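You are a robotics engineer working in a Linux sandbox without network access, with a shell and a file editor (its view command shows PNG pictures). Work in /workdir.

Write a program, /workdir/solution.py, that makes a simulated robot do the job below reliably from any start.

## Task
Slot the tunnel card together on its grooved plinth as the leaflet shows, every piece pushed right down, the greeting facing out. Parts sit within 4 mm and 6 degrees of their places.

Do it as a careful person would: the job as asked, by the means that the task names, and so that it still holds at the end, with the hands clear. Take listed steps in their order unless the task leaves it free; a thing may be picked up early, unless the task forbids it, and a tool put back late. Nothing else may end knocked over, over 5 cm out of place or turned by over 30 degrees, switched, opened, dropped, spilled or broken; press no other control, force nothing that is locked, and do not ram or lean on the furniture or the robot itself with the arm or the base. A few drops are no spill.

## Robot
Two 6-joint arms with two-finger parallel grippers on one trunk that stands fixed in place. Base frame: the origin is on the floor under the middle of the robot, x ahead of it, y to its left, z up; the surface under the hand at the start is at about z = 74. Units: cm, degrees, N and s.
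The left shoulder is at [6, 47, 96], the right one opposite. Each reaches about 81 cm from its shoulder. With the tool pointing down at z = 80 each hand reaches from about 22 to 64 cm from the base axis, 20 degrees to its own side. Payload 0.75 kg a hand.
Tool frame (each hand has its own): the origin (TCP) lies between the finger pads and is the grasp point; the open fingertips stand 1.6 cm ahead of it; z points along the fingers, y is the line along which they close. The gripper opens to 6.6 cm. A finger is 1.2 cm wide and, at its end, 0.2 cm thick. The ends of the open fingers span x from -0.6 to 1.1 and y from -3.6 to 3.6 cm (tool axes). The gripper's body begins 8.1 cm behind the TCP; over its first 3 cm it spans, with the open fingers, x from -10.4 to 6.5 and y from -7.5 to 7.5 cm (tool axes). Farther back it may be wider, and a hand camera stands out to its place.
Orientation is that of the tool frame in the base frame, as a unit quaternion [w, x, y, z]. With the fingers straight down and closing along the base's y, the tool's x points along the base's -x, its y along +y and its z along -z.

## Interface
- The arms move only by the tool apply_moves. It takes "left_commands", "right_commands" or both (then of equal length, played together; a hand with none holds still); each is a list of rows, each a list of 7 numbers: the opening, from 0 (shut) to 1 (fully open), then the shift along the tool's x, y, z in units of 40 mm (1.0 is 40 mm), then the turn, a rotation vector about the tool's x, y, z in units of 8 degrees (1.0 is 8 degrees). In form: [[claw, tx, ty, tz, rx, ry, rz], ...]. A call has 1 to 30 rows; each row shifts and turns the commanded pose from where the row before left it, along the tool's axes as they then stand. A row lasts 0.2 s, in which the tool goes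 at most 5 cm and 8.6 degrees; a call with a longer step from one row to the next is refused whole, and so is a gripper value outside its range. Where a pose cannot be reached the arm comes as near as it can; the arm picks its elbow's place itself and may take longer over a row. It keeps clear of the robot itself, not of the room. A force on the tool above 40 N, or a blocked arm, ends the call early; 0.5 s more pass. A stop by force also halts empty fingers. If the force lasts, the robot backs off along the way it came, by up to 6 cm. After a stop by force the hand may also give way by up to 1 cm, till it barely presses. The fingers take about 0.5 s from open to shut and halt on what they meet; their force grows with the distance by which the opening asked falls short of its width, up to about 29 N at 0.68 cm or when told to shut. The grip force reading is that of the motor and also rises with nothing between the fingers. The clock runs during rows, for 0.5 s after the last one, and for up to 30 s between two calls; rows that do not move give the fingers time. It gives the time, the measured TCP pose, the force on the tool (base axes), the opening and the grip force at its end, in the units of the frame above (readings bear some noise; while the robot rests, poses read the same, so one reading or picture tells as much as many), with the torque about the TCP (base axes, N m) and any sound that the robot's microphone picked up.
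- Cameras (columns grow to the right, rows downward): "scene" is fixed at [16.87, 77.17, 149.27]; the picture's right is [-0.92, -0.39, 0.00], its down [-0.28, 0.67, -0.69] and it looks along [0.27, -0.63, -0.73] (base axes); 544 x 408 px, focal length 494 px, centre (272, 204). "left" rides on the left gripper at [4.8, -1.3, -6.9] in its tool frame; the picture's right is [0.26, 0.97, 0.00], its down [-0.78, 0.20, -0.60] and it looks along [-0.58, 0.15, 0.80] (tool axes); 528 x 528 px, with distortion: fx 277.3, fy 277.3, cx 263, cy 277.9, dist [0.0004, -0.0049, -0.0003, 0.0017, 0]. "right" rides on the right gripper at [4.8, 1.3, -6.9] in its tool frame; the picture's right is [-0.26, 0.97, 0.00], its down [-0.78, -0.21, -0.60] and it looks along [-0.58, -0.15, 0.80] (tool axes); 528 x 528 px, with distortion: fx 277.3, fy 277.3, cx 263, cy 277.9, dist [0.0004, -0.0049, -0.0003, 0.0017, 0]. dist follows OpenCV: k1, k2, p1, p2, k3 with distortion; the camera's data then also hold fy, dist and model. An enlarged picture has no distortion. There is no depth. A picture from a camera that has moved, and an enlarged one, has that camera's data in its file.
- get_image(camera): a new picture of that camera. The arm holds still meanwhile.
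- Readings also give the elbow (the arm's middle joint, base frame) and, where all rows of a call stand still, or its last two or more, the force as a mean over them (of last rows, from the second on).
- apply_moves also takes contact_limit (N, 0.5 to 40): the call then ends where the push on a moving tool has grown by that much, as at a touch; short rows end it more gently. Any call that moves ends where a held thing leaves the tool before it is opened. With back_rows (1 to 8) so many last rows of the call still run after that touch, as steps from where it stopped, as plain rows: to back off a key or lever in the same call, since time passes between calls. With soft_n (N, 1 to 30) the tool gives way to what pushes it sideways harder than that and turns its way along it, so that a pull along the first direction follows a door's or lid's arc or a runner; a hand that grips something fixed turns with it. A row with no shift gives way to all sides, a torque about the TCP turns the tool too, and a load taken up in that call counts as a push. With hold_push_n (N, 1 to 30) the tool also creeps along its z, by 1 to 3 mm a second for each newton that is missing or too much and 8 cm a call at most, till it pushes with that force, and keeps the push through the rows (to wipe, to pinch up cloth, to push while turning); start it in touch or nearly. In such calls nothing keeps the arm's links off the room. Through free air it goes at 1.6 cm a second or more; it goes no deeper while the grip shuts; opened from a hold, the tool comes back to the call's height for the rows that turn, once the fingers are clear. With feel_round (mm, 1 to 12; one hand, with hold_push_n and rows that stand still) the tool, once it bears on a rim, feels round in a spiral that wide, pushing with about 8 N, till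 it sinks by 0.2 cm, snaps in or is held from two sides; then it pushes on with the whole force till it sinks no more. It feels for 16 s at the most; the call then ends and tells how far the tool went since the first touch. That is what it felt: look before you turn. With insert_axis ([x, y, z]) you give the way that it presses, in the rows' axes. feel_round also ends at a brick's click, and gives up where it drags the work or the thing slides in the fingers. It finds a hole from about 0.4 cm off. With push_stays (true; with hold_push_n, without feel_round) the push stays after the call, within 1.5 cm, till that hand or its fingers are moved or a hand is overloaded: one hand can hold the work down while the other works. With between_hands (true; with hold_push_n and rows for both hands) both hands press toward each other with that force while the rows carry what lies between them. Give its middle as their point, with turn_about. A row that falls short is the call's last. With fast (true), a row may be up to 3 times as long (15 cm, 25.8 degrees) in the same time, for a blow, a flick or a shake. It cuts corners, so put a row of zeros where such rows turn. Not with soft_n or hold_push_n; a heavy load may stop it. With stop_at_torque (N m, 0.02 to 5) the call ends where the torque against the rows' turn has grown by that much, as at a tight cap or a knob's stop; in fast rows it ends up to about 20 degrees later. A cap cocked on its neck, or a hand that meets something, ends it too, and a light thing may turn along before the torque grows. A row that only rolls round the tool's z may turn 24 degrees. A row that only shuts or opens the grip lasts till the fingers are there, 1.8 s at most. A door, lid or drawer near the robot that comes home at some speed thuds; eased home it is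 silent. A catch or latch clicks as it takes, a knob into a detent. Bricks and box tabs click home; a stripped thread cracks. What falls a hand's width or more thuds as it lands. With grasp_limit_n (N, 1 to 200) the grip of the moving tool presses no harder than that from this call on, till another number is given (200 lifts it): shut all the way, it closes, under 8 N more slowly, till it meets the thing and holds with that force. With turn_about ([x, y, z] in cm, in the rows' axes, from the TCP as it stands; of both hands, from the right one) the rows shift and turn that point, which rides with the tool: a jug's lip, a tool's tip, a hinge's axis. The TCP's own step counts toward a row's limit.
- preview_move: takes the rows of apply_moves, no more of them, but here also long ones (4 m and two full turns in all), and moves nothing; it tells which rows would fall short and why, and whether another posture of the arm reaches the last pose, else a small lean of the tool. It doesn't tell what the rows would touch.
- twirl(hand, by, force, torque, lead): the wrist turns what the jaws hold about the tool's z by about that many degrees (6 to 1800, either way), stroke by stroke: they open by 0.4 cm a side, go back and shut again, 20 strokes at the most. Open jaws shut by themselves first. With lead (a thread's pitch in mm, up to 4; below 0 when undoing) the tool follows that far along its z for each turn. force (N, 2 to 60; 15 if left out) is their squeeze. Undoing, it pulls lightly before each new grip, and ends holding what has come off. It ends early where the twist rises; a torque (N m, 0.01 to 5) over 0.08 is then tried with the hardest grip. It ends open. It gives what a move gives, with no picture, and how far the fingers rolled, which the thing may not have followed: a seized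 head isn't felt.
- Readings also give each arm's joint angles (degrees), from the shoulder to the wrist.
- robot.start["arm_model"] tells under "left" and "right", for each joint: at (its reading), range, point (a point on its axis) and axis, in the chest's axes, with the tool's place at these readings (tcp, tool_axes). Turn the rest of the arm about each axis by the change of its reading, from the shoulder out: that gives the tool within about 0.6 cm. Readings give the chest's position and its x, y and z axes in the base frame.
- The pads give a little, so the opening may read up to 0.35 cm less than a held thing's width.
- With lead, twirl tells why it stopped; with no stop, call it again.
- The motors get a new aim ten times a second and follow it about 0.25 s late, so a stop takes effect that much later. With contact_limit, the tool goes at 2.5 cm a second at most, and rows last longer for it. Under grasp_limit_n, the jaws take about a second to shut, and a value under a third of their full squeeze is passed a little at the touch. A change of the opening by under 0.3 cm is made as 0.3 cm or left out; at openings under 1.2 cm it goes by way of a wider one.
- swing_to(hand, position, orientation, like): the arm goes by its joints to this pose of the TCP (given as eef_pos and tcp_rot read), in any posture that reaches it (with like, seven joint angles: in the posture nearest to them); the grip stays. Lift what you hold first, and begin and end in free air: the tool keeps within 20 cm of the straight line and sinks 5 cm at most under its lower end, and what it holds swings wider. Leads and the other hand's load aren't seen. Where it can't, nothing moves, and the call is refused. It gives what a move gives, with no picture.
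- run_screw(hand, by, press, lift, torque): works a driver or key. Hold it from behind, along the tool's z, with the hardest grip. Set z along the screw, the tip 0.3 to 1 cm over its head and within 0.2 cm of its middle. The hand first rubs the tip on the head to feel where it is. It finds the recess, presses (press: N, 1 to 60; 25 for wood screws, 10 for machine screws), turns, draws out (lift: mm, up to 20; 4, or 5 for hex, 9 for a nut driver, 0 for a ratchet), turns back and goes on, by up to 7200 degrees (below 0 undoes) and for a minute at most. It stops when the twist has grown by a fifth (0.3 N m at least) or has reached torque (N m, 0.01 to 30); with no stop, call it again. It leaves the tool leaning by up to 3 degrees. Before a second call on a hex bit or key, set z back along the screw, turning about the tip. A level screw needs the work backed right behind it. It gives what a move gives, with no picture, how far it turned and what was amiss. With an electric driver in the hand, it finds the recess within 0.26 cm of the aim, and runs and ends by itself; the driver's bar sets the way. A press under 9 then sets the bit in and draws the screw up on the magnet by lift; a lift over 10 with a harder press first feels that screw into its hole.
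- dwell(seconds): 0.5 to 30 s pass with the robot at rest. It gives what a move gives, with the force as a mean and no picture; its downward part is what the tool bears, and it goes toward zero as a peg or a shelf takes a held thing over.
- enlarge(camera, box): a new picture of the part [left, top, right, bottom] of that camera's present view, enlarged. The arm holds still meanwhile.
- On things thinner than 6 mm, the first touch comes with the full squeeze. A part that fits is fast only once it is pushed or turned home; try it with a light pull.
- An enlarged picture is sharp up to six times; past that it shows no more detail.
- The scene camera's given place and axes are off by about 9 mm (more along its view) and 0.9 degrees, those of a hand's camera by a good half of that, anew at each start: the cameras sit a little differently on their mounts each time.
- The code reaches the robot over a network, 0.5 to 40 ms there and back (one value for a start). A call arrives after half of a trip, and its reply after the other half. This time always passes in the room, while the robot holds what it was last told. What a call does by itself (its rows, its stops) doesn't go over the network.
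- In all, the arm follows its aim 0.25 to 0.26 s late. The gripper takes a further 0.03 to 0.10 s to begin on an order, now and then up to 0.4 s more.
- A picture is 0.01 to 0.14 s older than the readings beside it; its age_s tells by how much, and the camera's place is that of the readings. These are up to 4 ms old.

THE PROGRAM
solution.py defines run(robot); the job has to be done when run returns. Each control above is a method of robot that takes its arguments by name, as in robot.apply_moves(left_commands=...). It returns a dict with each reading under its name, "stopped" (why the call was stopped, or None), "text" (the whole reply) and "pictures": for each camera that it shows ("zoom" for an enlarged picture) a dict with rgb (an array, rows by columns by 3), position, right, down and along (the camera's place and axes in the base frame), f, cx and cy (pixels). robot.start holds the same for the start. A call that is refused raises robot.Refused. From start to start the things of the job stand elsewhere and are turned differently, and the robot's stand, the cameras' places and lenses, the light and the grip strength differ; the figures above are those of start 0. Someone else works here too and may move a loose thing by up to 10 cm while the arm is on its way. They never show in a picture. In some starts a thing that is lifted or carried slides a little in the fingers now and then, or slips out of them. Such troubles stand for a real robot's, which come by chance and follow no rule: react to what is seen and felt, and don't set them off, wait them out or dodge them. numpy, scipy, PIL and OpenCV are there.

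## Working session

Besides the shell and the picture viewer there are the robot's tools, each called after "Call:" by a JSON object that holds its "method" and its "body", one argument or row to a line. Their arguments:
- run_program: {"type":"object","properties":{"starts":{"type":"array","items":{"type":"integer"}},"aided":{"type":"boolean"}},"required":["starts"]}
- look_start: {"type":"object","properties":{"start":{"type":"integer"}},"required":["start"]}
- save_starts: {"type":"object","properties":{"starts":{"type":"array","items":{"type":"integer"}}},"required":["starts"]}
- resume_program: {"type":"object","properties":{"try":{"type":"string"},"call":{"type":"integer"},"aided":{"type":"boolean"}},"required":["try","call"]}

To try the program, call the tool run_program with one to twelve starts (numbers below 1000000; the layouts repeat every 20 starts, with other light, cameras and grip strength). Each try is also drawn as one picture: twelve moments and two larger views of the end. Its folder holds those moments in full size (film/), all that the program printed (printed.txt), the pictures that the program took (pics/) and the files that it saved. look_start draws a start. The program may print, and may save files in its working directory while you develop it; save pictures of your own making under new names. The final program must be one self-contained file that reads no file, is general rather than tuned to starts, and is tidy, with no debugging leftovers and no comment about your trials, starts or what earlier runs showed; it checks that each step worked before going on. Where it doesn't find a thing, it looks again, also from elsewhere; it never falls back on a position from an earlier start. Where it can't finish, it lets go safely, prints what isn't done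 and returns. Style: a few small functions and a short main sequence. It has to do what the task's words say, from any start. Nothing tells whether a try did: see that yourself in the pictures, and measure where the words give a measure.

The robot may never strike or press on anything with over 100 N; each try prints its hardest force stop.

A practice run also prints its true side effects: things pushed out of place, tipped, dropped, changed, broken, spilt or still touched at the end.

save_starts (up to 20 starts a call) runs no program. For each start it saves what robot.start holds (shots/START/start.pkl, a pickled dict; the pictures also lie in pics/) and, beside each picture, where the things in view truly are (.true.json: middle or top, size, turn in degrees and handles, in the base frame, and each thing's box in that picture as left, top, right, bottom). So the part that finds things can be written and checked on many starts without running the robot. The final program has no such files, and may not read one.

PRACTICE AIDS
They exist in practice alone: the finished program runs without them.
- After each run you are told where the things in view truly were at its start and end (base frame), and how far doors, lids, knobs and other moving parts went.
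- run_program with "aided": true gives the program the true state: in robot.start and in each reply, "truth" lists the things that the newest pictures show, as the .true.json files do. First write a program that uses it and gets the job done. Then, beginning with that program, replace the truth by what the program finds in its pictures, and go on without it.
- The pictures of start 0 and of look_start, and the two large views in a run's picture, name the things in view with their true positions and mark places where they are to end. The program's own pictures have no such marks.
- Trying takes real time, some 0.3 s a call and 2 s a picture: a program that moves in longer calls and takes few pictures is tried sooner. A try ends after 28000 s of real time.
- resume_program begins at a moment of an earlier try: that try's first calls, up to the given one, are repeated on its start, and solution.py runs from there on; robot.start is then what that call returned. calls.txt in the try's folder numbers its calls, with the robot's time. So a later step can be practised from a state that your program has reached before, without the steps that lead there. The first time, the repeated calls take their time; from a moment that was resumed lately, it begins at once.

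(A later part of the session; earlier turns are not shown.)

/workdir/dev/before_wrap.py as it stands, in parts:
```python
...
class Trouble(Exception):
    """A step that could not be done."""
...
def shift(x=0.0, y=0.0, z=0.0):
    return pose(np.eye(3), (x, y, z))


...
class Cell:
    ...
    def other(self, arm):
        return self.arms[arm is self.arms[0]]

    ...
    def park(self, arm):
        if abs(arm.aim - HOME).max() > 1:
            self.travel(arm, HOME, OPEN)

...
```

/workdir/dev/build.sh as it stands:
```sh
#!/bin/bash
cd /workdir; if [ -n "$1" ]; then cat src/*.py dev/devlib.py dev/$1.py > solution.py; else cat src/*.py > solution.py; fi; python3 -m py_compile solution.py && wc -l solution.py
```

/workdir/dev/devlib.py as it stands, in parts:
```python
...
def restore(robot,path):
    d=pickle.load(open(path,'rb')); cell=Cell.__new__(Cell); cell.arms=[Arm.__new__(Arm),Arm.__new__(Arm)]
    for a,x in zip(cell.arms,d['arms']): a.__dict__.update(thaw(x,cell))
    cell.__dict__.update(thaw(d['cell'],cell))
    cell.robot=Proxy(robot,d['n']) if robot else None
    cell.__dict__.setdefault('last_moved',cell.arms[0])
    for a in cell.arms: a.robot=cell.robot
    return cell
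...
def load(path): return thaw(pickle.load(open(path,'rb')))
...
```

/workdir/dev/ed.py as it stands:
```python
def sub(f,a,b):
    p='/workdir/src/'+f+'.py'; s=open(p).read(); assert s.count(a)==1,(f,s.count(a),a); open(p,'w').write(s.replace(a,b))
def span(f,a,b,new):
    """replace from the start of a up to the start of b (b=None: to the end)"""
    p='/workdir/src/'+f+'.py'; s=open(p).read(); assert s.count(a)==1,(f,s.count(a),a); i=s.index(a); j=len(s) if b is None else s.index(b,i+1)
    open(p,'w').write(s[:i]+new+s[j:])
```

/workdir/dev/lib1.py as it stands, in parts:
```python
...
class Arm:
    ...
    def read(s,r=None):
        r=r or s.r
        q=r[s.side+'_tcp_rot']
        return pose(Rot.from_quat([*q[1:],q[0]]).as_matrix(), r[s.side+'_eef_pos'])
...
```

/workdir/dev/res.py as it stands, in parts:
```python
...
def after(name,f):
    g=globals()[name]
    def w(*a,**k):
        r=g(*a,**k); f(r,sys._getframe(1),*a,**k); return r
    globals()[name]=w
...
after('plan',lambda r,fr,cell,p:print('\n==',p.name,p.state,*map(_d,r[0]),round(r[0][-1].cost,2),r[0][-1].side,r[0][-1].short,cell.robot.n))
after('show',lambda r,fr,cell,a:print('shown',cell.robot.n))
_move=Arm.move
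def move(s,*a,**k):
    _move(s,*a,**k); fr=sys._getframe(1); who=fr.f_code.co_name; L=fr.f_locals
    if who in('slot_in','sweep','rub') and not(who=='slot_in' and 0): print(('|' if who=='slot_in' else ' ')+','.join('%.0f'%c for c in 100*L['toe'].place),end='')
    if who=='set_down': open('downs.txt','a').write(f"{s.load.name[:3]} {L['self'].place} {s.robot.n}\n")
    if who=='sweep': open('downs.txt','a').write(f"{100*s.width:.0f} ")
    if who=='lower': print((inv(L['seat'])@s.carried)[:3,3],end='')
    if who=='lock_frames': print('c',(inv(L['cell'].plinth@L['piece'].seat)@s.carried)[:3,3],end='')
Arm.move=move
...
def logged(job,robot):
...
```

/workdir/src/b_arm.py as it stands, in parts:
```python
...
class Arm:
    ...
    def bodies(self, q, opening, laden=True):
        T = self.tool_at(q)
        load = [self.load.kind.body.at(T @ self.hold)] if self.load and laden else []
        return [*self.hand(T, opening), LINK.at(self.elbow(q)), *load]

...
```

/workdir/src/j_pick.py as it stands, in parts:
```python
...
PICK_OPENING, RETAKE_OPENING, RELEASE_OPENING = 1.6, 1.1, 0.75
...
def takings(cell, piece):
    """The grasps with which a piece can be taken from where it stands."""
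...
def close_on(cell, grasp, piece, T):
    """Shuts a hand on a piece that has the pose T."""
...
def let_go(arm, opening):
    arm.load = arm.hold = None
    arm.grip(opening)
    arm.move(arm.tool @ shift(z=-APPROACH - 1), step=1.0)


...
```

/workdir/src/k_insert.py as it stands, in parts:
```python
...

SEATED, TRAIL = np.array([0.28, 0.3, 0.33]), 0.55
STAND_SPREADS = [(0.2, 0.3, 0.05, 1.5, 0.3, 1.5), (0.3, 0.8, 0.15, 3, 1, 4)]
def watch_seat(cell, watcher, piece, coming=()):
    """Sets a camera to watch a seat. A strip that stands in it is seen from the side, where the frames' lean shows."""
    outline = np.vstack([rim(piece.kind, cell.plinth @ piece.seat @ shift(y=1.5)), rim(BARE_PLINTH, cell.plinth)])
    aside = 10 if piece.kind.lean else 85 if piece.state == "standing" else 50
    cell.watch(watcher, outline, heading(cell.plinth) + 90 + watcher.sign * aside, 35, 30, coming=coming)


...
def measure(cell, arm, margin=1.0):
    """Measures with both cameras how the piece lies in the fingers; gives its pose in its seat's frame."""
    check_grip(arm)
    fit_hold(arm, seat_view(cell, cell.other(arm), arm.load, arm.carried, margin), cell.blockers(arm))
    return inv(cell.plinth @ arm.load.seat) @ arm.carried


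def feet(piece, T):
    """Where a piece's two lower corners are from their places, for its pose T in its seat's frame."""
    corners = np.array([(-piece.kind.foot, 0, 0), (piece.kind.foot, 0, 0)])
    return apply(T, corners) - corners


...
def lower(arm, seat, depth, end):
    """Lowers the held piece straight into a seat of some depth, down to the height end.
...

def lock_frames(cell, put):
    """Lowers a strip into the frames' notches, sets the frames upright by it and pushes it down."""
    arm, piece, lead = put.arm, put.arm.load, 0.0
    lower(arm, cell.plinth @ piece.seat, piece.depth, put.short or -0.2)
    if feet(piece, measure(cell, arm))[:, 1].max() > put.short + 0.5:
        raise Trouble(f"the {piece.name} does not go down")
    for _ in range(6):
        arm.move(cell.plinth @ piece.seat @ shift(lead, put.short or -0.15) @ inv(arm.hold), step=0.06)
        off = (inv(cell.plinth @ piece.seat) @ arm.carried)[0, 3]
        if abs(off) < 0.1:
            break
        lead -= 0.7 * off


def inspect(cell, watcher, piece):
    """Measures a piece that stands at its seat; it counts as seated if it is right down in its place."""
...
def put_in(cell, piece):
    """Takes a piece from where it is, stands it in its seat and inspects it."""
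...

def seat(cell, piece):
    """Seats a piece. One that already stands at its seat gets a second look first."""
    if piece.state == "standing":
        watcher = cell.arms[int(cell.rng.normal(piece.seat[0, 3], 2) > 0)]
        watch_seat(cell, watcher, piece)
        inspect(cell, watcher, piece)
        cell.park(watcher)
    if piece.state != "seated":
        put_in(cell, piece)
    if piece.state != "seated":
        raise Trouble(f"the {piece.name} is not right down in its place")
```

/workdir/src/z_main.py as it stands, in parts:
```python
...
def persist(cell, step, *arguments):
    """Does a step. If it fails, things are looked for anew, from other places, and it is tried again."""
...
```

```bash
cd /workdir && python3 - <<'F'
exec(open('/workdir/dev/ed.py').read())
sub('k_insert','np.array([0.28, 0.3, 0.33])','np.array([0.24, 0.3, 0.33])')
sub('k_insert','''def lock_frames(cell, put):
    """Lowers a strip into the frames' notches, sets the frames upright by it and pushes it down."""
    arm, piece, lead = put.arm, put.arm.load, 0.0
    lower(arm, cell.plinth @ piece.seat, piece.depth, put.short or -0.2)
    if feet(piece, measure(cell, arm))[:, 1].max() > put.short + 0.5:
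        raise Trouble(f"the {piece.name} does not go down")
    for _ in range(6):
        arm.move(cell.plinth @ piece.seat @ shift(lead, put.short or -0.15) @ inv(arm.hold), step=0.06)
        off = (inv(cell.plinth @ piece.seat) @ arm.carried)[0, 3]
        if abs(off) < 0.1:
            break
        lead -= 0.7 * off
''','''def set_upright(cell, grasp):
    """Pushes down a strip that is in the frames' notches, and sets the frames upright by it."""
    arm, piece, lead = grasp.arm, grasp.arm.load, 0.0
    if feet(piece, measure(cell, arm))[:, 1].max() > grasp.short + 0.5:
        raise Trouble(f"the {piece.name} does not go down")
    for _ in range(6):
        arm.move(cell.plinth @ piece.seat @ shift(lead, grasp.short or -0.15) @ inv(arm.hold), step=0.06)
        off = (inv(cell.plinth @ piece.seat) @ arm.carried)[0, 3]
        if abs(off) < 0.08:
            break
        lead -= 0.7 * off


def lock_frames(cell, put):
    lower(put.arm, cell.plinth @ put.seat, put.arm.load.depth, put.short or -0.2)
    set_upright(cell, put)
''')
s=open('/workdir/src/k_insert.py').read()
s=s[:s.index('def seat(cell, piece):')]+'''def look_again(cell, piece):
    """Inspects a piece, mostly with the arm on its side."""
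    watcher = cell.arms[int(cell.rng.normal(piece.seat[0, 3], 2) > 0)]
    watch_seat(cell, watcher, piece)
    inspect(cell, watcher, piece)
    cell.park(watcher)


def straighten(cell, piece):
    """Takes hold of a strip where it stands, to put it right."""
    grasp = min(takings(cell, piece), key=lambda grasp: grasp.cost, default=None)
    if grasp is None:
        raise Trouble(f"no way to take hold of the {piece.name}")
    arm, watcher = grasp.arm, cell.other(grasp.arm)
    cell.park(watcher)
    close_on(cell, grasp, piece, piece.pose)
    watch_seat(cell, watcher, piece, arm.bodies(arm.joints, 0, False))
    set_upright(cell, grasp)
    piece.state = "standing"
    let_go(arm, RELEASE_OPENING)
    cell.park(watcher)
    cell.park(arm)


def seat(cell, piece):
    """Seats a piece. One that already stands at its seat gets a second look first."""
    def strip_astray():
        return piece.groove is None and piece.state == "standing"

    if piece.state == "standing":
        look_again(cell, piece)
    if piece.state != "seated" and not strip_astray():
        put_in(cell, piece)
    if strip_astray():
        straighten(cell, piece)
        look_again(cell, piece)
    if piece.state != "seated":
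        raise Trouble(f"the {piece.name} is not right down in its place")
'''
open('/workdir/src/k_insert.py','w').write(s)
s=open('/workdir/dev/full.py').read().replace("if who=='lock_frames':","if who=='set_upright':")
s=s.replace("after('show',","after('straighten',lambda r,fr,cell,p:print('STRAIGHTENED',p.name,cell.robot.n))\nafter('show',")
open('/workdir/dev/full.py','w').write(s)
F
grep CHECKPOINT runs/118_start200/log.txt | tail -4 | tr '\n' ' '; grep CHECKPOINT runs/118_start179/log.txt | sed -n 6,9p | tr '\n' ' '
cat > dev/rs.py <<'F'
def run(robot):
    import glob
    def miss(f):
        d=pickle.load(open(f,'rb')); r=max((a['reply'] for a in d['arms']),key=lambda r:r['time'])
        return sum(norm(np.subtract(r[s+'_eef_pos'],robot.start[s+'_eef_pos'])) for s in ('left','right'))+abs(r['time']-robot.start['time'])/50
    f=min(glob.glob('/workdir/runs/118*/ck_*.pkl'),key=miss)
    cell=restore(robot,f); PROXY[:]=[cell.robot]; CELL[:]=[cell]
    def job():
        print('Setback:',f,miss(f))
        try:
            for p in [p for p in cell.pieces if p.groove is None and p.state!='seated']: persist(cell,seat,p)
            for strip in (p for p in cell.pieces if p.groove is None):
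                strip.state='standing'; persist(cell,seat,strip)
        except Trouble as t: print('Not done',t)
        persist(cell,withdraw)
    logged(job,robot)
F
cat dev/full.py dev/rs.py > dev/res.py; dev/build.sh res
```

```text
CHECKPOINT greet 693 CHECKPOINT left3 766 CHECKPOINT left4 825 CHECKPOINT right2 852 CHECKPOINT left 452 CHECKPOINT left2 511 CHECKPOINT right 546 CHECKPOINT orang 592 1890 solution.py
```

Call:
{"method": "resume_program", "body": {
  "try": "118_start200",
  "call": 766,
  "aided": true
}}

```text
start 200: the program ran to its end; ended at 1712 s after 35 calls; force stops 0; side effects: none; picture: runs/119_start200/film.png
truly, at the start (base frame, cm): grooved plinth middle [43.7, 11.2, 76.3], turned 87.0 degrees; yellow back panel middle [50.7, 45.1, 80.7], turned -90.0 degrees; purple frame middle [41.3, -18.6, 80.7], turned -90.0 degrees; green frame middle [31.4, 44.9, 80.7], turned -90.0 degrees; pink frame middle [50.8, -18.5, 80.7], turned -90.0 degrees; white frame middle [40.9, 45.0, 80.7], turned -90.0 degrees; slotted strip middle [45.8, 30.0, 76.8], turned -90.0 degrees; slotted strip middle [36.3, 30.0, 76.8], turned -90.0 degrees; orange card butterfly middle [32.0, -15.8, 78.1], turned -90.0 degrees; blue card butterfly middle [32.0, -3.8, 78.1], turned -90.0 degrees; greeting plaque middle [44.0, -3.6, 76.9], turned -90.0 degrees; grey project board middle [40.9, 13.2, 75.1], turned -90.0 degrees
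truly, at the end (base frame, cm): grooved plinth middle [36.3, 10.5, 76.3], turned -93.0 degrees; yellow back panel middle [42.1, 10.2, 81.9], turned -93.0 degrees; purple frame middle [40.1, 10.3, 81.9], turned -93.0 degrees; green frame middle [38.1, 10.4, 81.9], turned -92.0 degrees; pink frame middle [36.1, 10.4, 81.9], turned -92.0 degrees; white frame middle [34.1, 10.5, 81.9], turned -92.0 degrees; slotted strip middle [38.3, 15.5, 87.3], turned 178.0 degrees; slotted strip middle [37.9, 5.2, 87.3], turned 178.0 degrees; orange card butterfly middle [32.3, 15.9, 79.3], turned -92.0 degrees; blue card butterfly middle [31.8, 5.4, 79.3], turned -92.0 degrees; greeting plaque middle [30.1, 10.8, 78.1], turned -93.0 degrees; grey project board middle [40.8, 13.2, 75.1], turned -90.0 degrees
/workdir/runs/118_start200/ck_left3.pkl 0.03650281539872945
yel 0.01 pur 0.01 gre 0.01 pin 0.11 whi 0.12 lef 0.08 rig 0.10 ora 0.14 blu 0.04 gre 0.03
```

Call:
{"method": "resume_program", "body": {
  "try": "118_start179",
  "call": 511,
  "aided": true
}}

```text
start 179: the program ran to its end; ended at 1217 s after 67 calls; force stops 0; side effects: none; picture: runs/120_start179/film.png
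truly, at the start (base frame, cm): grooved plinth middle [38.7, 13.5, 76.3], turned 30.0 degrees; yellow back panel middle [52.3, 45.4, 80.7], turned -91.0 degrees; purple frame middle [41.8, -18.0, 80.7], turned -91.0 degrees; green frame middle [33.0, 45.7, 80.7], turned -91.0 degrees; pink frame middle [51.2, -18.1, 80.7], turned -91.0 degrees; white frame middle [42.5, 45.6, 80.7], turned -91.0 degrees; slotted strip middle [47.1, 30.5, 76.8], turned -91.0 degrees; slotted strip middle [37.6, 30.6, 76.8], turned -91.0 degrees; orange card butterfly middle [32.6, -15.1, 78.1], turned -91.0 degrees; blue card butterfly middle [32.7, -3.1, 78.1], turned -91.0 degrees; greeting plaque middle [44.7, -3.1, 76.9], turned -91.0 degrees; grey project board middle [41.9, 13.8, 75.1], turned -91.0 degrees; tunnel card leaflet middle [71.3, 13.1, 87.3], turned -81.0 degrees
truly, at the end (base frame, cm): grooved plinth middle [36.0, 11.8, 76.3], turned -87.0 degrees; yellow back panel middle [41.8, 12.1, 81.9], turned -87.0 degrees; purple frame middle [39.8, 12.0, 81.9], turned -87.0 degrees; green frame middle [37.8, 11.8, 81.9], turned -87.0 degrees; pink frame middle [35.8, 11.7, 81.9], turned -87.0 degrees; white frame middle [33.8, 11.6, 81.9], turned -87.0 degrees; slotted strip middle [38.1, 6.6, 87.3], turned 3.0 degrees; slotted strip middle [37.5, 17.0, 87.3], turned 3.0 degrees; orange card butterfly middle [32.6, -15.1, 78.1], turned -91.0 degrees; blue card butterfly middle [32.7, -3.1, 78.1], turned -91.0 degrees; greeting plaque middle [44.7, -3.1, 76.9], turned -91.0 degrees; grey project board middle [41.9, 13.8, 75.1], turned -91.0 degrees
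/workdir/runs/118_start179/ck_left2.pkl 0.039681187850693335
yel 0.01 pur 0.01 gre 0.09 pin 0.09 whi 0.08 lef 0.04 rig 0.16 ora 32.01 y-4 blu 9.48 y-4 gre 20.87 y-4
```

```bash
cd /workdir && cp dev/final_1900.py solution.py; for r in 119_start200 120_start179; do sed 's/P 0[^]]*\] //g; s/  */ /g; s/\[ /[/g; s/ \]/]/g; s/0\.[0-9][0-9] 0\.[0-9][0-9] d \[[^]]*\]//' runs/$r/log.txt | grep -E "INSPECT|STRAI|^c|^==" | cut -c1-160; echo; done
```

```text
 INSPECT [0.41 -0. 0.02 0.41 0.03 0.1] standing 769
closed [-0.01 0.05 0.09] 0.13 781
c [-0.06 -0.01 0.1]STRAIGHTENED left strip 791
 INSPECT [-0.08 -0. 0.03 -0.08 0.03 0.03] seated 793
 INSPECT [-0.08 -0. 0.04 -0.08 0.03 0.03] seated 796
 INSPECT [-0.04 0.01 -0.07 -0.04 -0.04 -0.07] seated 799

 INSPECT [0.37 0.03 -0.01 0.37 0.05 -0.] standing 513
closed [-0.07 0.01 0.] 0.13 521
c [0.05 0.04 0.09]STRAIGHTENED left strip 530
 INSPECT [-0.05 0.04 -0.01 -0.05 0.05 0.] seated 532
== right strip waiting l-0.6/+10c 0.45 0 0 533
closed [-0.04 0.02 -0.01] 0.13 544
c [-0.05 0.04 0.07] INSPECT [0.06 -0.05 0.01 0.06 -0.04 0.07] seated 571
 INSPECT [-0.02 0.05 -0.03 -0.02 0.05 -0.03] seated 573
 INSPECT [-0.02 0. 0.1 -0.02 0.01 0.14] seated 576
```

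```bash
cd /workdir && dev/build.sh && cp solution.py dev/final_2150.py && md5sum solution.py && awk 'length>120' solution.py | wc -l; python3 -m pyflakes solution.py 2>&1 | head -5; grep -n -E "open\(|pickle|print\(" solution.py | cut -c1-120
```

```text
1736 solution.py
190fad36dd10a1cd2d089f04a1aa32cd  solution.py
0
python3.13: No module named pyflakes
1695:            print(f"Setback: {trouble}.")
1732:        print("Not done:", ", ".join(name for name in PIECES if name not in seated))
1736:        print("Not done: taking the hands away")
```

Call:
{"method": "run_program", "body": {
  "starts": [201,202,203,204,205,206,207,208,209,210,211,212]
}}

```text
start 201: the program ran to its end; ended at 1745 s after 938 calls; force stops 0; side effects: none; picture: runs/121_start201/film.png
truly, at the start (base frame, cm): grooved plinth middle [37.3, 6.7, 76.3], turned 90.0 degrees; yellow back panel middle [50.9, 40.5, 80.7], turned -91.0 degrees; purple frame middle [39.6, -22.8, 80.7], turned -91.0 degrees; green frame middle [31.6, 41.0, 80.7], turned -91.0 degrees; pink frame middle [49.1, -23.0, 80.7], turned -91.0 degrees; white frame middle [41.1, 40.8, 80.7], turned -91.0 degrees; slotted strip middle [45.5, 25.7, 76.8], turned -91.0 degrees; slotted strip middle [36.0, 25.9, 76.8], turned -91.0 degrees; orange card butterfly middle [30.5, -19.8, 78.1], turned -91.0 degrees; blue card butterfly middle [30.7, -7.8, 78.1], turned -91.0 degrees; greeting plaque middle [42.7, -7.9, 76.9], turned -91.0 degrees; grey project board middle [40.1, 9.0, 75.1], turned -91.0 degrees; tunnel card leaflet middle [70.9, 7.5, 87.3], turned -87.0 degrees
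truly, at the end (base frame, cm): grooved plinth middle [31.0, 6.5, 76.3], turned -92.0 degrees; yellow back panel middle [36.8, 6.3, 81.9], turned -92.0 degrees; purple frame middle [34.9, 6.4, 81.9], turned -92.0 degrees; green frame middle [32.8, 6.5, 81.9], turned -92.0 degrees; pink frame middle [30.9, 6.6, 81.9], turned -92.0 degrees; white frame middle [28.8, 6.7, 81.9], turned -92.0 degrees; slotted strip middle [32.6, 1.3, 87.3], turned 178.0 degrees; slotted strip middle [33.0, 11.7, 87.3], turned 178.0 degrees; orange card butterfly middle [26.9, 12.0, 79.3], turned -92.0 degrees; blue card butterfly middle [26.6, 1.4, 79.3], turned -92.0 degrees; greeting plaque middle [24.8, 6.8, 78.1], turned -92.0 degrees
Setback: the purple frame does not find its groove.

start 202: the program ran to its end; ended at 1649 s after 866 calls; force stops 0; side effects: none; picture: runs/121_start202/film.png
truly, at the start (base frame, cm): grooved plinth middle [41.8, 6.6, 76.3], turned -83.0 degrees; yellow back panel middle [46.5, 40.1, 80.7], turned -90.0 degrees; purple frame middle [37.3, -23.6, 80.7], turned -90.0 degrees; green frame middle [27.2, 39.9, 80.7], turned -90.0 degrees; pink frame middle [46.8, -23.5, 80.7], turned -90.0 degrees; white frame middle [36.7, 40.0, 80.7], turned -90.0 degrees; slotted strip middle [41.6, 25.0, 76.8], turned -90.0 degrees; slotted strip middle [32.1, 24.9, 76.8], turned -90.0 degrees; orange card butterfly middle [28.0, -20.9, 78.1], turned -90.0 degrees; blue card butterfly middle [27.9, -8.9, 78.1], turned -90.0 degrees; greeting plaque middle [39.9, -8.6, 76.9], turned -90.0 degrees; grey project board middle [36.8, 8.2, 75.1], turned -90.0 degrees; tunnel card leaflet middle [64.9, -1.5, 87.3], turned -84.0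 degrees
truly, at the end (base frame, cm): grooved plinth middle [36.0, 5.1, 76.3], turned -85.0 degrees; yellow back panel middle [41.8, 5.5, 81.9], turned -85.0 degrees; purple frame middle [39.8, 5.3, 81.9], turned -85.0 degrees; green frame middle [37.9, 5.2, 81.9], turned -85.0 degrees; pink frame middle [35.9, 5.0, 81.9], turned -85.0 degrees; white frame middle [33.9, 4.8, 81.9], turned -85.0 degrees; slotted strip middle [38.3, 0.0, 87.3], turned -175.0 degrees; slotted strip middle [37.4, 10.3, 87.3], turned 5.0 degrees; orange card butterfly middle [31.4, 10.0, 79.3], turned -85.0 degrees; blue card butterfly middle [32.3, -0.6, 79.3], turned -83.0 degrees; greeting plaque middle [29.9, 4.5, 78.1], turned -84.0 degrees
Setback: the greeting plaque does not find its groove.
Setback: the greeting plaque does not find its groove.

start 203: the program ran to its end; ended at 1334 s after 654 calls; force stops 0; side effects: none; picture: runs/121_start203/film.png
truly, at the start (base frame, cm): grooved plinth middle [33.7, 16.6, 76.3], turned -5.0 degrees; yellow back panel middle [48.0, 50.3, 80.7], turned -90.0 degrees; purple frame middle [38.2, -13.3, 80.7], turned -90.0 degrees; green frame middle [28.7, 50.3, 80.7], turned -90.0 degrees; pink frame middle [47.7, -13.3, 80.7], turned -90.0 degrees; white frame middle [38.2, 50.3, 80.7], turned -90.0 degrees; slotted strip middle [43.0, 35.3, 76.8], turned -90.0 degrees; slotted strip middle [33.5, 35.3, 76.8], turned -90.0 degrees; orange card butterfly middle [29.0, -10.5, 78.1], turned -90.0 degrees; blue card butterfly middle [29.0, 1.5, 78.1], turned -90.0 degrees; greeting plaque middle [41.0, 1.7, 76.9], turned -90.0 degrees; grey project board middle [38.0, 18.5, 75.1], turned -90.0 degrees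; tunnel card leaflet middle [64.0, 17.3, 87.3], turned -91.0 degrees
truly, at the end (base frame, cm): grooved plinth middle [35.3, 14.7, 76.3], turned -88.0 degrees; yellow back panel middle [41.2, 14.8, 81.9], turned -88.0 degrees; purple frame middle [39.2, 14.7, 81.9], turned -88.0 degrees; green frame middle [37.2, 14.6, 81.9], turned -88.0 degrees; pink frame middle [35.2, 14.6, 81.9], turned -88.0 degrees; white frame middle [33.2, 14.5, 81.9], turned -88.0 degrees; slotted strip middle [37.3, 9.5, 87.3], turned 2.0 degrees; slotted strip middle [37.0, 19.8, 87.3], turned -178.0 degrees; orange card butterfly middle [31.0, 19.8, 79.3], turned -88.0 degrees; blue card butterfly middle [31.3, 9.3, 79.3], turned -88.0 degrees; greeting plaque middle [29.2, 14.4, 78.1], turned -88.0 degrees; grey project board middle [38.0, 18.5, 75.1], turned -90.0 degrees

start 204: the program ran to its end; ended at 1392 s after 714 calls; force stops 0; side effects: none; picture: runs/121_start204/film.png
truly, at the start (base frame, cm): grooved plinth middle [46.8, 4.4, 76.3], turned -91.0 degrees; yellow back panel middle [56.4, 36.0, 80.7], turned -91.0 degrees; purple frame middle [45.4, -27.4, 80.7], turned -91.0 degrees; green frame middle [37.1, 36.4, 80.7], turned -91.0 degrees; pink frame middle [54.9, -27.6, 80.7], turned -91.0 degrees; white frame middle [46.6, 36.2, 80.7], turned -91.0 degrees; slotted strip middle [51.1, 21.1, 76.8], turned -91.0 degrees; slotted strip middle [41.6, 21.3, 76.8], turned -91.0 degrees; orange card butterfly middle [36.2, -24.4, 78.1], turned -91.0 degrees; blue card butterfly middle [36.5, -12.4, 78.1], turned -91.0 degrees; greeting plaque middle [48.5, -12.5, 76.9], turned -91.0 degrees; grey project board middle [45.8,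 4.4, 75.1], turned -91.0 degrees; tunnel card leaflet middle [75.9, -1.7, 87.3], turned -91.0 degrees
truly, at the end (base frame, cm): grooved plinth middle [38.4, 2.0, 76.3], turned -92.0 degrees; yellow back panel middle [44.2, 1.9, 81.9], turned -92.0 degrees; purple frame middle [42.2, 1.9, 81.9], turned -92.0 degrees; green frame middle [40.2, 2.0, 81.9], turned -92.0 degrees; pink frame middle [38.2, 2.0, 81.9], turned -92.0 degrees; white frame middle [36.2, 2.1, 81.9], turned -92.0 degrees; slotted strip middle [40.3, 7.2, 87.3], turned -2.0 degrees; slotted strip middle [40.0, -3.2, 87.3], turned 178.0 degrees; orange card butterfly middle [34.4, 7.4, 79.3], turned -92.0 degrees; blue card butterfly middle [34.0, -3.2, 79.3], turned -92.0 degrees; greeting plaque middle [32.2, 2.3, 78.1], turned -92.0 degrees
Setback: the views of the plinth disagree.

start 205: the program ran to its end; ended at 1354 s after 679 calls; force stops 0; side effects: none; picture: runs/121_start205/film.png
truly, at the start (base frame, cm): grooved plinth middle [36.1, 3.3, 76.3], turned 101.0 degrees; yellow back panel middle [51.7, 36.2, 80.7], turned -90.0 degrees; purple frame middle [41.9, -27.4, 80.7], turned -90.0 degrees; green frame middle [32.4, 36.2, 80.7], turned -90.0 degrees; pink frame middle [51.4, -27.4, 80.7], turned -90.0 degrees; white frame middle [41.9, 36.2, 80.7], turned -90.0 degrees; slotted strip middle [46.7, 21.2, 76.8], turned -90.0 degrees; slotted strip middle [37.2, 21.2, 76.8], turned -90.0 degrees; orange card butterfly middle [32.7, -24.6, 78.1], turned -90.0 degrees; blue card butterfly middle [32.7, -12.6, 78.1], turned -90.0 degrees; greeting plaque middle [44.7, -12.4, 76.9], turned -90.0 degrees; grey project board middle [41.7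, 4.4, 75.1], turned -90.0 degrees; tunnel card leaflet middle [70.5, -2.9, 87.3], turned -83.0 degrees
truly, at the end (base frame, cm): grooved plinth middle [34.1, 0.2, 76.3], turned -91.0 degrees; yellow back panel middle [39.9, 0.2, 81.9], turned -91.0 degrees; purple frame middle [37.9, 0.2, 81.9], turned -91.0 degrees; green frame middle [35.9, 0.3, 81.9], turned -91.0 degrees; pink frame middle [33.9, 0.3, 81.9], turned -91.0 degrees; white frame middle [31.9, 0.3, 81.9], turned -91.0 degrees; slotted strip middle [35.7, -4.9, 87.3], turned 179.0 degrees; slotted strip middle [36.0, 5.4, 87.3], turned -1.0 degrees; orange card butterfly middle [30.0, 5.7, 79.3], turned -92.0 degrees; blue card butterfly middle [29.7, -5.0, 79.3], turned -92.0 degrees; greeting plaque middle [27.9, 0.3, 78.1], turned -91.0 degrees

start 206: the program ran to its end; ended at 1149 s after 597 calls; force stops 0; side effects: none; picture: runs/121_start206/film.png
truly, at the start (base frame, cm): grooved plinth middle [38.4, 9.2, 76.3], turned -90.0 degrees; yellow back panel middle [47.6, 40.9, 80.7], turned -90.0 degrees; purple frame middle [37.4, -22.6, 80.7], turned -90.0 degrees; green frame middle [28.4, 41.1, 80.7], turned -90.0 degrees; pink frame middle [46.8, -22.6, 80.7], turned -90.0 degrees; white frame middle [37.8, 41.0, 80.7], turned -90.0 degrees; slotted strip middle [42.5, 26.0, 76.8], turned -90.0 degrees; slotted strip middle [33.0, 26.1, 76.8], turned -90.0 degrees; orange card butterfly middle [28.2, -19.7, 78.1], turned -90.0 degrees; blue card butterfly middle [28.3, -7.7, 78.1], turned -90.0 degrees; greeting plaque middle [40.3, -7.6, 76.9], turned -90.0 degrees; grey project board middle [37.4, 9.2, 75.1], turned -90.0 degrees; tunnel card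 leaflet middle [63.8, 7.3, 87.3], turned -93.0 degrees
truly, at the end (base frame, cm): grooved plinth middle [35.3, 5.8, 76.3], turned -89.0 degrees; yellow back panel middle [41.2, 5.8, 81.9], turned -89.0 degrees; purple frame middle [39.2, 5.8, 81.9], turned -89.0 degrees; green frame middle [37.2, 5.8, 81.9], turned -89.0 degrees; pink frame middle [35.2, 5.8, 81.9], turned -89.0 degrees; white frame middle [33.2, 5.7, 81.9], turned -89.0 degrees; slotted strip middle [37.1, 11.0, 87.3], turned 1.0 degrees; slotted strip middle [37.2, 0.6, 87.3], turned -179.0 degrees; orange card butterfly middle [31.1, 11.0, 79.3], turned -90.0 degrees; blue card butterfly middle [31.1, 0.5, 79.3], turned -90.0 degrees; greeting plaque middle [29.1, 5.7, 78.1], turned -89.0 degrees

start 207: the program ran to its end; ended at 1372 s after 695 calls; force stops 0; side effects: none; picture: runs/121_start207/film.png
truly, at the start (base frame, cm): grooved plinth middle [40.5, 17.9, 76.3], turned 170.0 degrees; yellow back panel middle [51.4, 51.0, 80.7], turned -91.0 degrees; purple frame middle [40.9, -12.5, 80.7], turned -91.0 degrees; green frame middle [32.1, 51.2, 80.7], turned -91.0 degrees; pink frame middle [50.4, -12.6, 80.7], turned -91.0 degrees; white frame middle [41.6, 51.1, 80.7], turned -91.0 degrees; slotted strip middle [46.2, 36.1, 76.8], turned -91.0 degrees; slotted strip middle [36.7, 36.2, 76.8], turned -91.0 degrees; orange card butterfly middle [31.8, -9.6, 78.1], turned -91.0 degrees; blue card butterfly middle [31.9, 2.4, 78.1], turned -91.0 degrees; greeting plaque middle [43.9, 2.5, 76.9], turned -91.0 degrees; grey project board middle [41.1, 19.3, 75.1], turned -91.0 degrees; tunnel card leaflet middle [72.5, 14.6, 87.3], turned -97.0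 degrees
truly, at the end (base frame, cm): grooved plinth middle [35.7, 16.7, 76.3], turned -90.0 degrees; yellow back panel middle [41.5, 16.7, 81.9], turned -90.0 degrees; purple frame middle [39.5, 16.7, 81.9], turned -90.0 degrees; green frame middle [37.5, 16.7, 81.9], turned -90.0 degrees; pink frame middle [35.5, 16.7, 81.9], turned -90.0 degrees; white frame middle [33.5, 16.7, 81.9], turned -90.0 degrees; slotted strip middle [37.5, 11.5, 87.3], turned 0.0 degrees; slotted strip middle [37.5, 21.9, 87.3], turned -180.0 degrees; orange card butterfly middle [31.5, 22.0, 79.3], turned -90.0 degrees; blue card butterfly middle [31.5, 11.5, 79.3], turned -89.0 degrees; greeting plaque middle [29.5, 16.7, 78.1], turned -90.0 degrees; grey project board middle [41.1, 19.3, 75.1], turned -91.0 degrees

start 208: the program ran to its end; ended at 1360 s after 681 calls; force stops 0; side effects: none; picture: runs/121_start208/film.png
truly, at the start (base frame, cm): grooved plinth middle [40.8, 12.0, 76.3], turned -173.0 degrees; yellow back panel middle [46.8, 45.0, 80.7], turned -90.0 degrees; purple frame middle [36.9, -18.5, 80.7], turned -90.0 degrees; green frame middle [27.5, 45.1, 80.7], turned -90.0 degrees; pink frame middle [46.4, -18.6, 80.7], turned -90.0 degrees; white frame middle [37.0, 45.1, 80.7], turned -90.0 degrees; slotted strip middle [41.8, 30.0, 76.8], turned -90.0 degrees; slotted strip middle [32.3, 30.1, 76.8], turned -90.0 degrees; orange card butterfly middle [27.7, -15.7, 78.1], turned -90.0 degrees; blue card butterfly middle [27.7, -3.7, 78.1], turned -90.0 degrees; greeting plaque middle [39.7, -3.6, 76.9], turned -90.0 degrees; grey project board middle [36.8, 13.3, 75.1], turned -90.0 degrees; tunnel card leaflet middle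 [64.4, 13.5, 87.3], turned -85.0 degrees
truly, at the end (base frame, cm): grooved plinth middle [32.5, 11.0, 76.3], turned -94.0 degrees; yellow back panel middle [38.3, 10.6, 81.9], turned -94.0 degrees; purple frame middle [36.3, 10.7, 81.9], turned -94.0 degrees; green frame middle [34.3, 10.9, 81.9], turned -94.0 degrees; pink frame middle [32.3, 11.0, 81.9], turned -94.0 degrees; white frame middle [30.3, 11.1, 81.9], turned -94.0 degrees; slotted strip middle [33.9, 5.7, 87.3], turned -4.0 degrees; slotted strip middle [34.7, 16.0, 87.3], turned -4.0 degrees; orange card butterfly middle [28.7, 16.6, 79.3], turned -94.0 degrees; blue card butterfly middle [27.9, 6.1, 79.3], turned -94.0 degrees; greeting plaque middle [26.3, 11.4, 78.1], turned -94.0 degrees; grey project board middle [36.8, 13.2, 75.1], turned -90.0 degrees

start 209: the program ran to its end; ended at 1180 s after 614 calls; force stops 0; side effects: none; picture: runs/121_start209/film.png
truly, at the start (base frame, cm): grooved plinth middle [38.0, 3.0, 76.3], turned -90.0 degrees; yellow back panel middle [46.9, 34.8, 80.7], turned -90.0 degrees; purple frame middle [37.3, -28.8, 80.7], turned -90.0 degrees; green frame middle [27.7, 34.7, 80.7], turned -90.0 degrees; pink frame middle [46.8, -28.8, 80.7], turned -90.0 degrees; white frame middle [37.1, 34.8, 80.7], turned -90.0 degrees; slotted strip middle [42.0, 19.8, 76.8], turned -90.0 degrees; slotted strip middle [32.5, 19.7, 76.8], turned -90.0 degrees; orange card butterfly middle [28.1, -26.1, 78.1], turned -90.0 degrees; blue card butterfly middle [28.0, -14.1, 78.1], turned -90.0 degrees; greeting plaque middle [40.0, -13.8, 76.9], turned -90.0 degrees; grey project board middle [37.0, 3.0, 75.1], turned -90.0 degrees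; tunnel card leaflet middle [65.1, 3.3, 87.3], turned -85.0 degrees
truly, at the end (base frame, cm): grooved plinth middle [34.5, 0.5, 76.3], turned -91.0 degrees; yellow back panel middle [40.3, 0.5, 81.9], turned -91.0 degrees; purple frame middle [38.3, 0.5, 81.9], turned -91.0 degrees; green frame middle [36.3, 0.5, 81.9], turned -91.0 degrees; pink frame middle [34.3, 0.5, 81.9], turned -91.0 degrees; white frame middle [32.3, 0.6, 81.9], turned -91.0 degrees; slotted strip middle [36.2, -4.7, 87.3], turned 179.0 degrees; slotted strip middle [36.4, 5.7, 87.3], turned -1.0 degrees; orange card butterfly middle [30.4, 5.8, 79.3], turned -91.0 degrees; blue card butterfly middle [30.3, -4.7, 79.3], turned -90.0 degrees; greeting plaque middle [28.3, 0.5, 78.1], turned -91.0 degrees

start 210: the program ran to its end; ended at 1411 s after 689 calls; force stops 0; side effects: none; picture: runs/121_start210/film.png
truly, at the start (base frame, cm): grooved plinth middle [45.2, 19.2, 76.3], turned -10.0 degrees; yellow back panel middle [51.5, 50.9, 80.7], turned -91.0 degrees; purple frame middle [40.1, -12.4, 80.7], turned -91.0 degrees; green frame middle [32.3, 51.4, 80.7], turned -91.0 degrees; pink frame middle [49.6, -12.7, 80.7], turned -91.0 degrees; white frame middle [41.7, 51.2, 80.7], turned -91.0 degrees; slotted strip middle [46.2, 36.0, 76.8], turned -91.0 degrees; slotted strip middle [36.7, 36.3, 76.8], turned -91.0 degrees; orange card butterfly middle [31.0, -9.4, 78.1], turned -91.0 degrees; blue card butterfly middle [31.3, 2.6, 78.1], turned -91.0 degrees; greeting plaque middle [43.3, 2.5, 76.9], turned -91.0 degrees; grey project board middle [40.7, 19.4, 75.1], turned -91.0 degrees
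truly, at the end (base frame, cm): grooved plinth middle [35.3, 16.9, 76.3], turned -95.0 degrees; yellow back panel middle [41.1, 16.4, 81.9], turned -95.0 degrees; purple frame middle [39.1, 16.6, 81.9], turned -95.0 degrees; green frame middle [37.1, 16.8, 81.9], turned -95.0 degrees; pink frame middle [35.1, 17.0, 81.9], turned -95.0 degrees; white frame middle [33.1, 17.1, 81.9], turned -95.0 degrees; slotted strip middle [37.5, 22.0, 87.3], turned -5.0 degrees; slotted strip middle [36.7, 11.6, 87.3], turned -5.0 degrees; orange card butterfly middle [31.5, 22.6, 79.3], turned -95.0 degrees; blue card butterfly middle [30.7, 12.0, 79.3], turned -95.0 degrees; greeting plaque middle [29.1, 17.4, 78.1], turned -95.0 degrees; grey project board middle [40.7, 19.4, 75.1], turned -91.0 degrees

start 211: the program ran to its end; ended at 1623 s after 911 calls; force stops 0; side effects: none; picture: runs/121_start211/film.png
truly, at the start (base frame, cm): grooved plinth middle [44.9, 13.4, 76.3], turned -9.0 degrees; yellow back panel middle [57.7, 45.1, 80.7], turned -91.0 degrees; purple frame middle [47.4, -18.4, 80.7], turned -91.0 degrees; green frame middle [38.4, 45.2, 80.7], turned -91.0 degrees; pink frame middle [56.8, -18.5, 80.7], turned -91.0 degrees; white frame middle [47.9, 45.2, 80.7], turned -91.0 degrees; slotted strip middle [52.6, 30.1, 76.8], turned -91.0 degrees; slotted strip middle [43.1, 30.2, 76.8], turned -91.0 degrees; orange card butterfly middle [38.2, -15.5, 78.1], turned -91.0 degrees; blue card butterfly middle [38.3, -3.5, 78.1], turned -91.0 degrees; greeting plaque middle [50.3, -3.5, 76.9], turned -91.0 degrees; grey project board middle [47.4, 13.4, 75.1], turned -91.0 degrees
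truly, at the end (base frame, cm): grooved plinth middle [40.8, 13.1, 76.3], turned -85.0 degrees; yellow back panel middle [46.6, 13.7, 81.9], turned -85.0 degrees; purple frame middle [44.6, 13.5, 81.9], turned -85.0 degrees; green frame middle [42.6, 13.3, 81.9], turned -85.0 degrees; pink frame middle [40.6, 13.1, 81.9], turned -85.0 degrees; white frame middle [38.7, 12.9, 81.9], turned -85.0 degrees; slotted strip middle [43.1, 8.1, 87.3], turned 5.0 degrees; slotted strip middle [42.2, 18.5, 87.3], turned 5.0 degrees; orange card butterfly middle [36.2, 18.0, 79.3], turned -85.0 degrees; blue card butterfly middle [37.1, 7.5, 79.3], turned -85.0 degrees; greeting plaque middle [34.7, 12.5, 78.1], turned -85.0 degrees
Setback: the pink frame does not find its groove.

start 212: the program ran to its end; ended at 1450 s after 707 calls; force stops 0; side effects: none; picture: runs/121_start212/film.png
truly, at the start (base frame, cm): grooved plinth middle [39.9, 9.6, 76.3], turned 27.0 degrees; yellow back panel middle [47.2, 41.1, 80.7], turned -91.0 degrees; purple frame middle [36.1, -22.3, 80.7], turned -91.0 degrees; green frame middle [27.9, 41.5, 80.7], turned -91.0 degrees; pink frame middle [45.5, -22.5, 80.7], turned -91.0 degrees; white frame middle [37.3, 41.3, 80.7], turned -91.0 degrees; slotted strip middle [41.8, 26.2, 76.8], turned -91.0 degrees; slotted strip middle [32.3, 26.4, 76.8], turned -91.0 degrees; orange card butterfly middle [26.9, -19.3, 78.1], turned -91.0 degrees; blue card butterfly middle [27.1, -7.3, 78.1], turned -91.0 degrees; greeting plaque middle [39.1, -7.4, 76.9], turned -91.0 degrees; grey project board middle [36.5, 9.5, 75.1], turned -91.0 degrees; tunnel card leaflet middle [64.4, 7.8, 87.3], turned -95.0 degrees
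truly, at the end (base frame, cm): grooved plinth middle [35.9, 7.0, 76.3], turned -89.0 degrees; yellow back panel middle [41.7, 7.1, 81.9], turned -89.0 degrees; purple frame middle [39.7, 7.1, 81.9], turned -89.0 degrees; green frame middle [37.7, 7.0, 81.9], turned -89.0 degrees; pink frame middle [35.7, 7.0, 81.9], turned -89.0 degrees; white frame middle [33.7, 6.9, 81.9], turned -89.0 degrees; slotted strip middle [37.6, 12.2, 87.3], turned 1.0 degrees; slotted strip middle [37.8, 1.8, 87.3], turned -179.0 degrees; orange card butterfly middle [31.6, 12.3, 79.3], turned -89.0 degrees; blue card butterfly middle [31.8, 1.7, 79.3], turned -89.0 degrees; greeting plaque middle [29.7, 7.0, 78.1], turned -89.0 degrees; grey project board middle [36.4, 9.5, 75.1], turned -91.0 degrees
```

```bash
cd /workdir && md5sum solution.py dev/final_2150.py && wc -l solution.py && python3 -m py_compile solution.py && echo ok && grep -n "open(\|pickle\|truth\|imwrite\|np.save\|np.load" solution.py | head; ls
```

```text
190fad36dd10a1cd2d089f04a1aa32cd  solution.py
190fad36dd10a1cd2d089f04a1aa32cd  dev/final_2150.py
1736 solution.py
ok
__pycache__
dev
lay.py
lay.txt
lay2.py
pics
runs
shots
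solution.py
src
src_bak_0535
src_bak_0700
src_bak_1000
src_bak_1200
src_bak_1500
src_bak_1530
src_bak_1730
start0
```

```bash
cd /workdir && ls runs | tail -15; ls runs/$(ls runs | tail -1) | head -30; ls dev | head -80
```

```text
118_start200
119_start200
120_start179
121_start201
121_start202
121_start203
121_start204
121_start205
121_start206
121_start207
121_start208
121_start209
121_start210
121_start211
121_start212
calls.txt
film
film.png
pics
printed.txt
solution.py
before_wrap.py
build.sh
cal0.pkl
cal13.pkl
cal3.pkl
cmpj.py
d571.png
d572.png
d575.png
d576.png
d588.png
d589.png
d592.png
d593.png
d603.png
d604.png
d607.png
d608.png
d629.png
d630.png
devlib.py
e1.py
e179.pkl
e2.py
e3.py
e4.py
e5.py
ed.py
errors.npy
errs.py
fake.py
final_1300.py
final_1530.py
final_1630.py
final_1815.py
final_1900.py
final_2120.py
final_2150.py
fr.py
full.py
holders.pkl
hs.py
inject.py
lib0.py
lib1.py
m1.py
m179_571.pkl
m179_575.pkl
m179_588.pkl
m179_592.pkl
m179_603.pkl
m179_607.pkl
m179_629.pkl
m2.py
m3.py
m4.py
mkany.sh
mkres.sh
mnt.py
mont.py
o179.py
o179b.py
off.py
offl.py
peek.py
pl.pkl
pp.py
r150.py
r150b.py
r150base.py
r150c.py
r179.py
r179b.py
res.py
rs.py
rubs.py
sh.py
slides.py
st.py
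t1.py
```

```bash
cd /workdir && cat src/z_main.py && grep -n "#" solution.py | grep -iv '"""' | grep -i "start\|trial\|earlier\|run " | head -20
```

```text
# ---------------------------------------------------------------- the job

def clear_hand(cell, arm):
    """Lifts a hand out of the work and parks it. It takes nothing along but a piece that it is known to hold."""
    if arm.load and not arm.gripping:
        at_seat = norm((inv(cell.plinth @ arm.load.seat) @ arm.carried)[:3, 3]) < arm.load.depth + 1
        arm.load.state = "standing" if at_seat else "waiting"
    if bool(arm.load) != arm.gripping:
        let_go(arm, RELEASE_OPENING)
    above = shift(z=3.5) @ arm.tool
    if arm.tool[2, 3] < PLINTH_TOP + 14 and arm.slack(arm.joints_for(above)) > 0:
        arm.move(above, step=0.6)
    cell.park(arm)


def clear_hands(cell):
    first, second = cell.last_moved, cell.other(cell.last_moved)
    try:
        clear_hand(cell, first)
    finally:
        clear_hand(cell, second)


def persist(cell, step, *arguments):
    """Does a step. If it fails, things are looked for anew, from other places, and it is tried again."""
    for attempt in range(6):
        cell.variation = cell.rng.normal(0, (15, 5, 1.5)) if attempt else np.zeros(3)
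        try:
            if attempt:
                clear_hands(cell)
            if attempt and step is seat:
                arrange(cell)
            return step(cell, *arguments)
        except (Trouble, cell.robot.Refused) as trouble:
            print(f"Setback: {trouble}.")
    raise Trouble("too many setbacks")


def put_back(cell, arm):
    """Stands the held piece in an empty holder."""
    piece, points = arm.load, cell.fixtures()
    for other in (piece, *cell.pieces):
        T = other.holder @ UPRIGHT
        if (other.state != "waiting" and other.kind.foot >= piece.kind.foot
                and strain(cell, arm, [T @ shift(y=y) @ inv(arm.hold) for y in (0, 3)], points, 0) < np.inf):
            cell.travel(arm, arm.joints_for(T @ shift(y=3) @ inv(arm.hold)), 0)
            lower(arm, T, HOLDER_HEIGHT, 0)
            piece.state, piece.pose = "waiting", T
            return let_go(arm, RELEASE_OPENING)


def withdraw(cell):
    clear_hands(cell)
    for arm in cell.arms:
        if arm.load:
            put_back(cell, arm)
            cell.park(arm)


def run(robot):
    cell = Cell(robot)
    try:
        persist(cell, calibrate)
        persist(cell, arrange)
        for piece in cell.pieces:
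            persist(cell, seat, piece)
        for strip in (piece for piece in cell.pieces if piece.groove is None):
            strip.state = "standing"
            persist(cell, seat, strip)
    except Trouble:
        seated = [piece.name for piece in cell.pieces if piece.state == "seated"]
        print("Not done:", ", ".join(name for name in PIECES if name not in seated))
    try:
        persist(cell, withdraw)
    except Trouble:
        print("Not done: taking the hands away")
```

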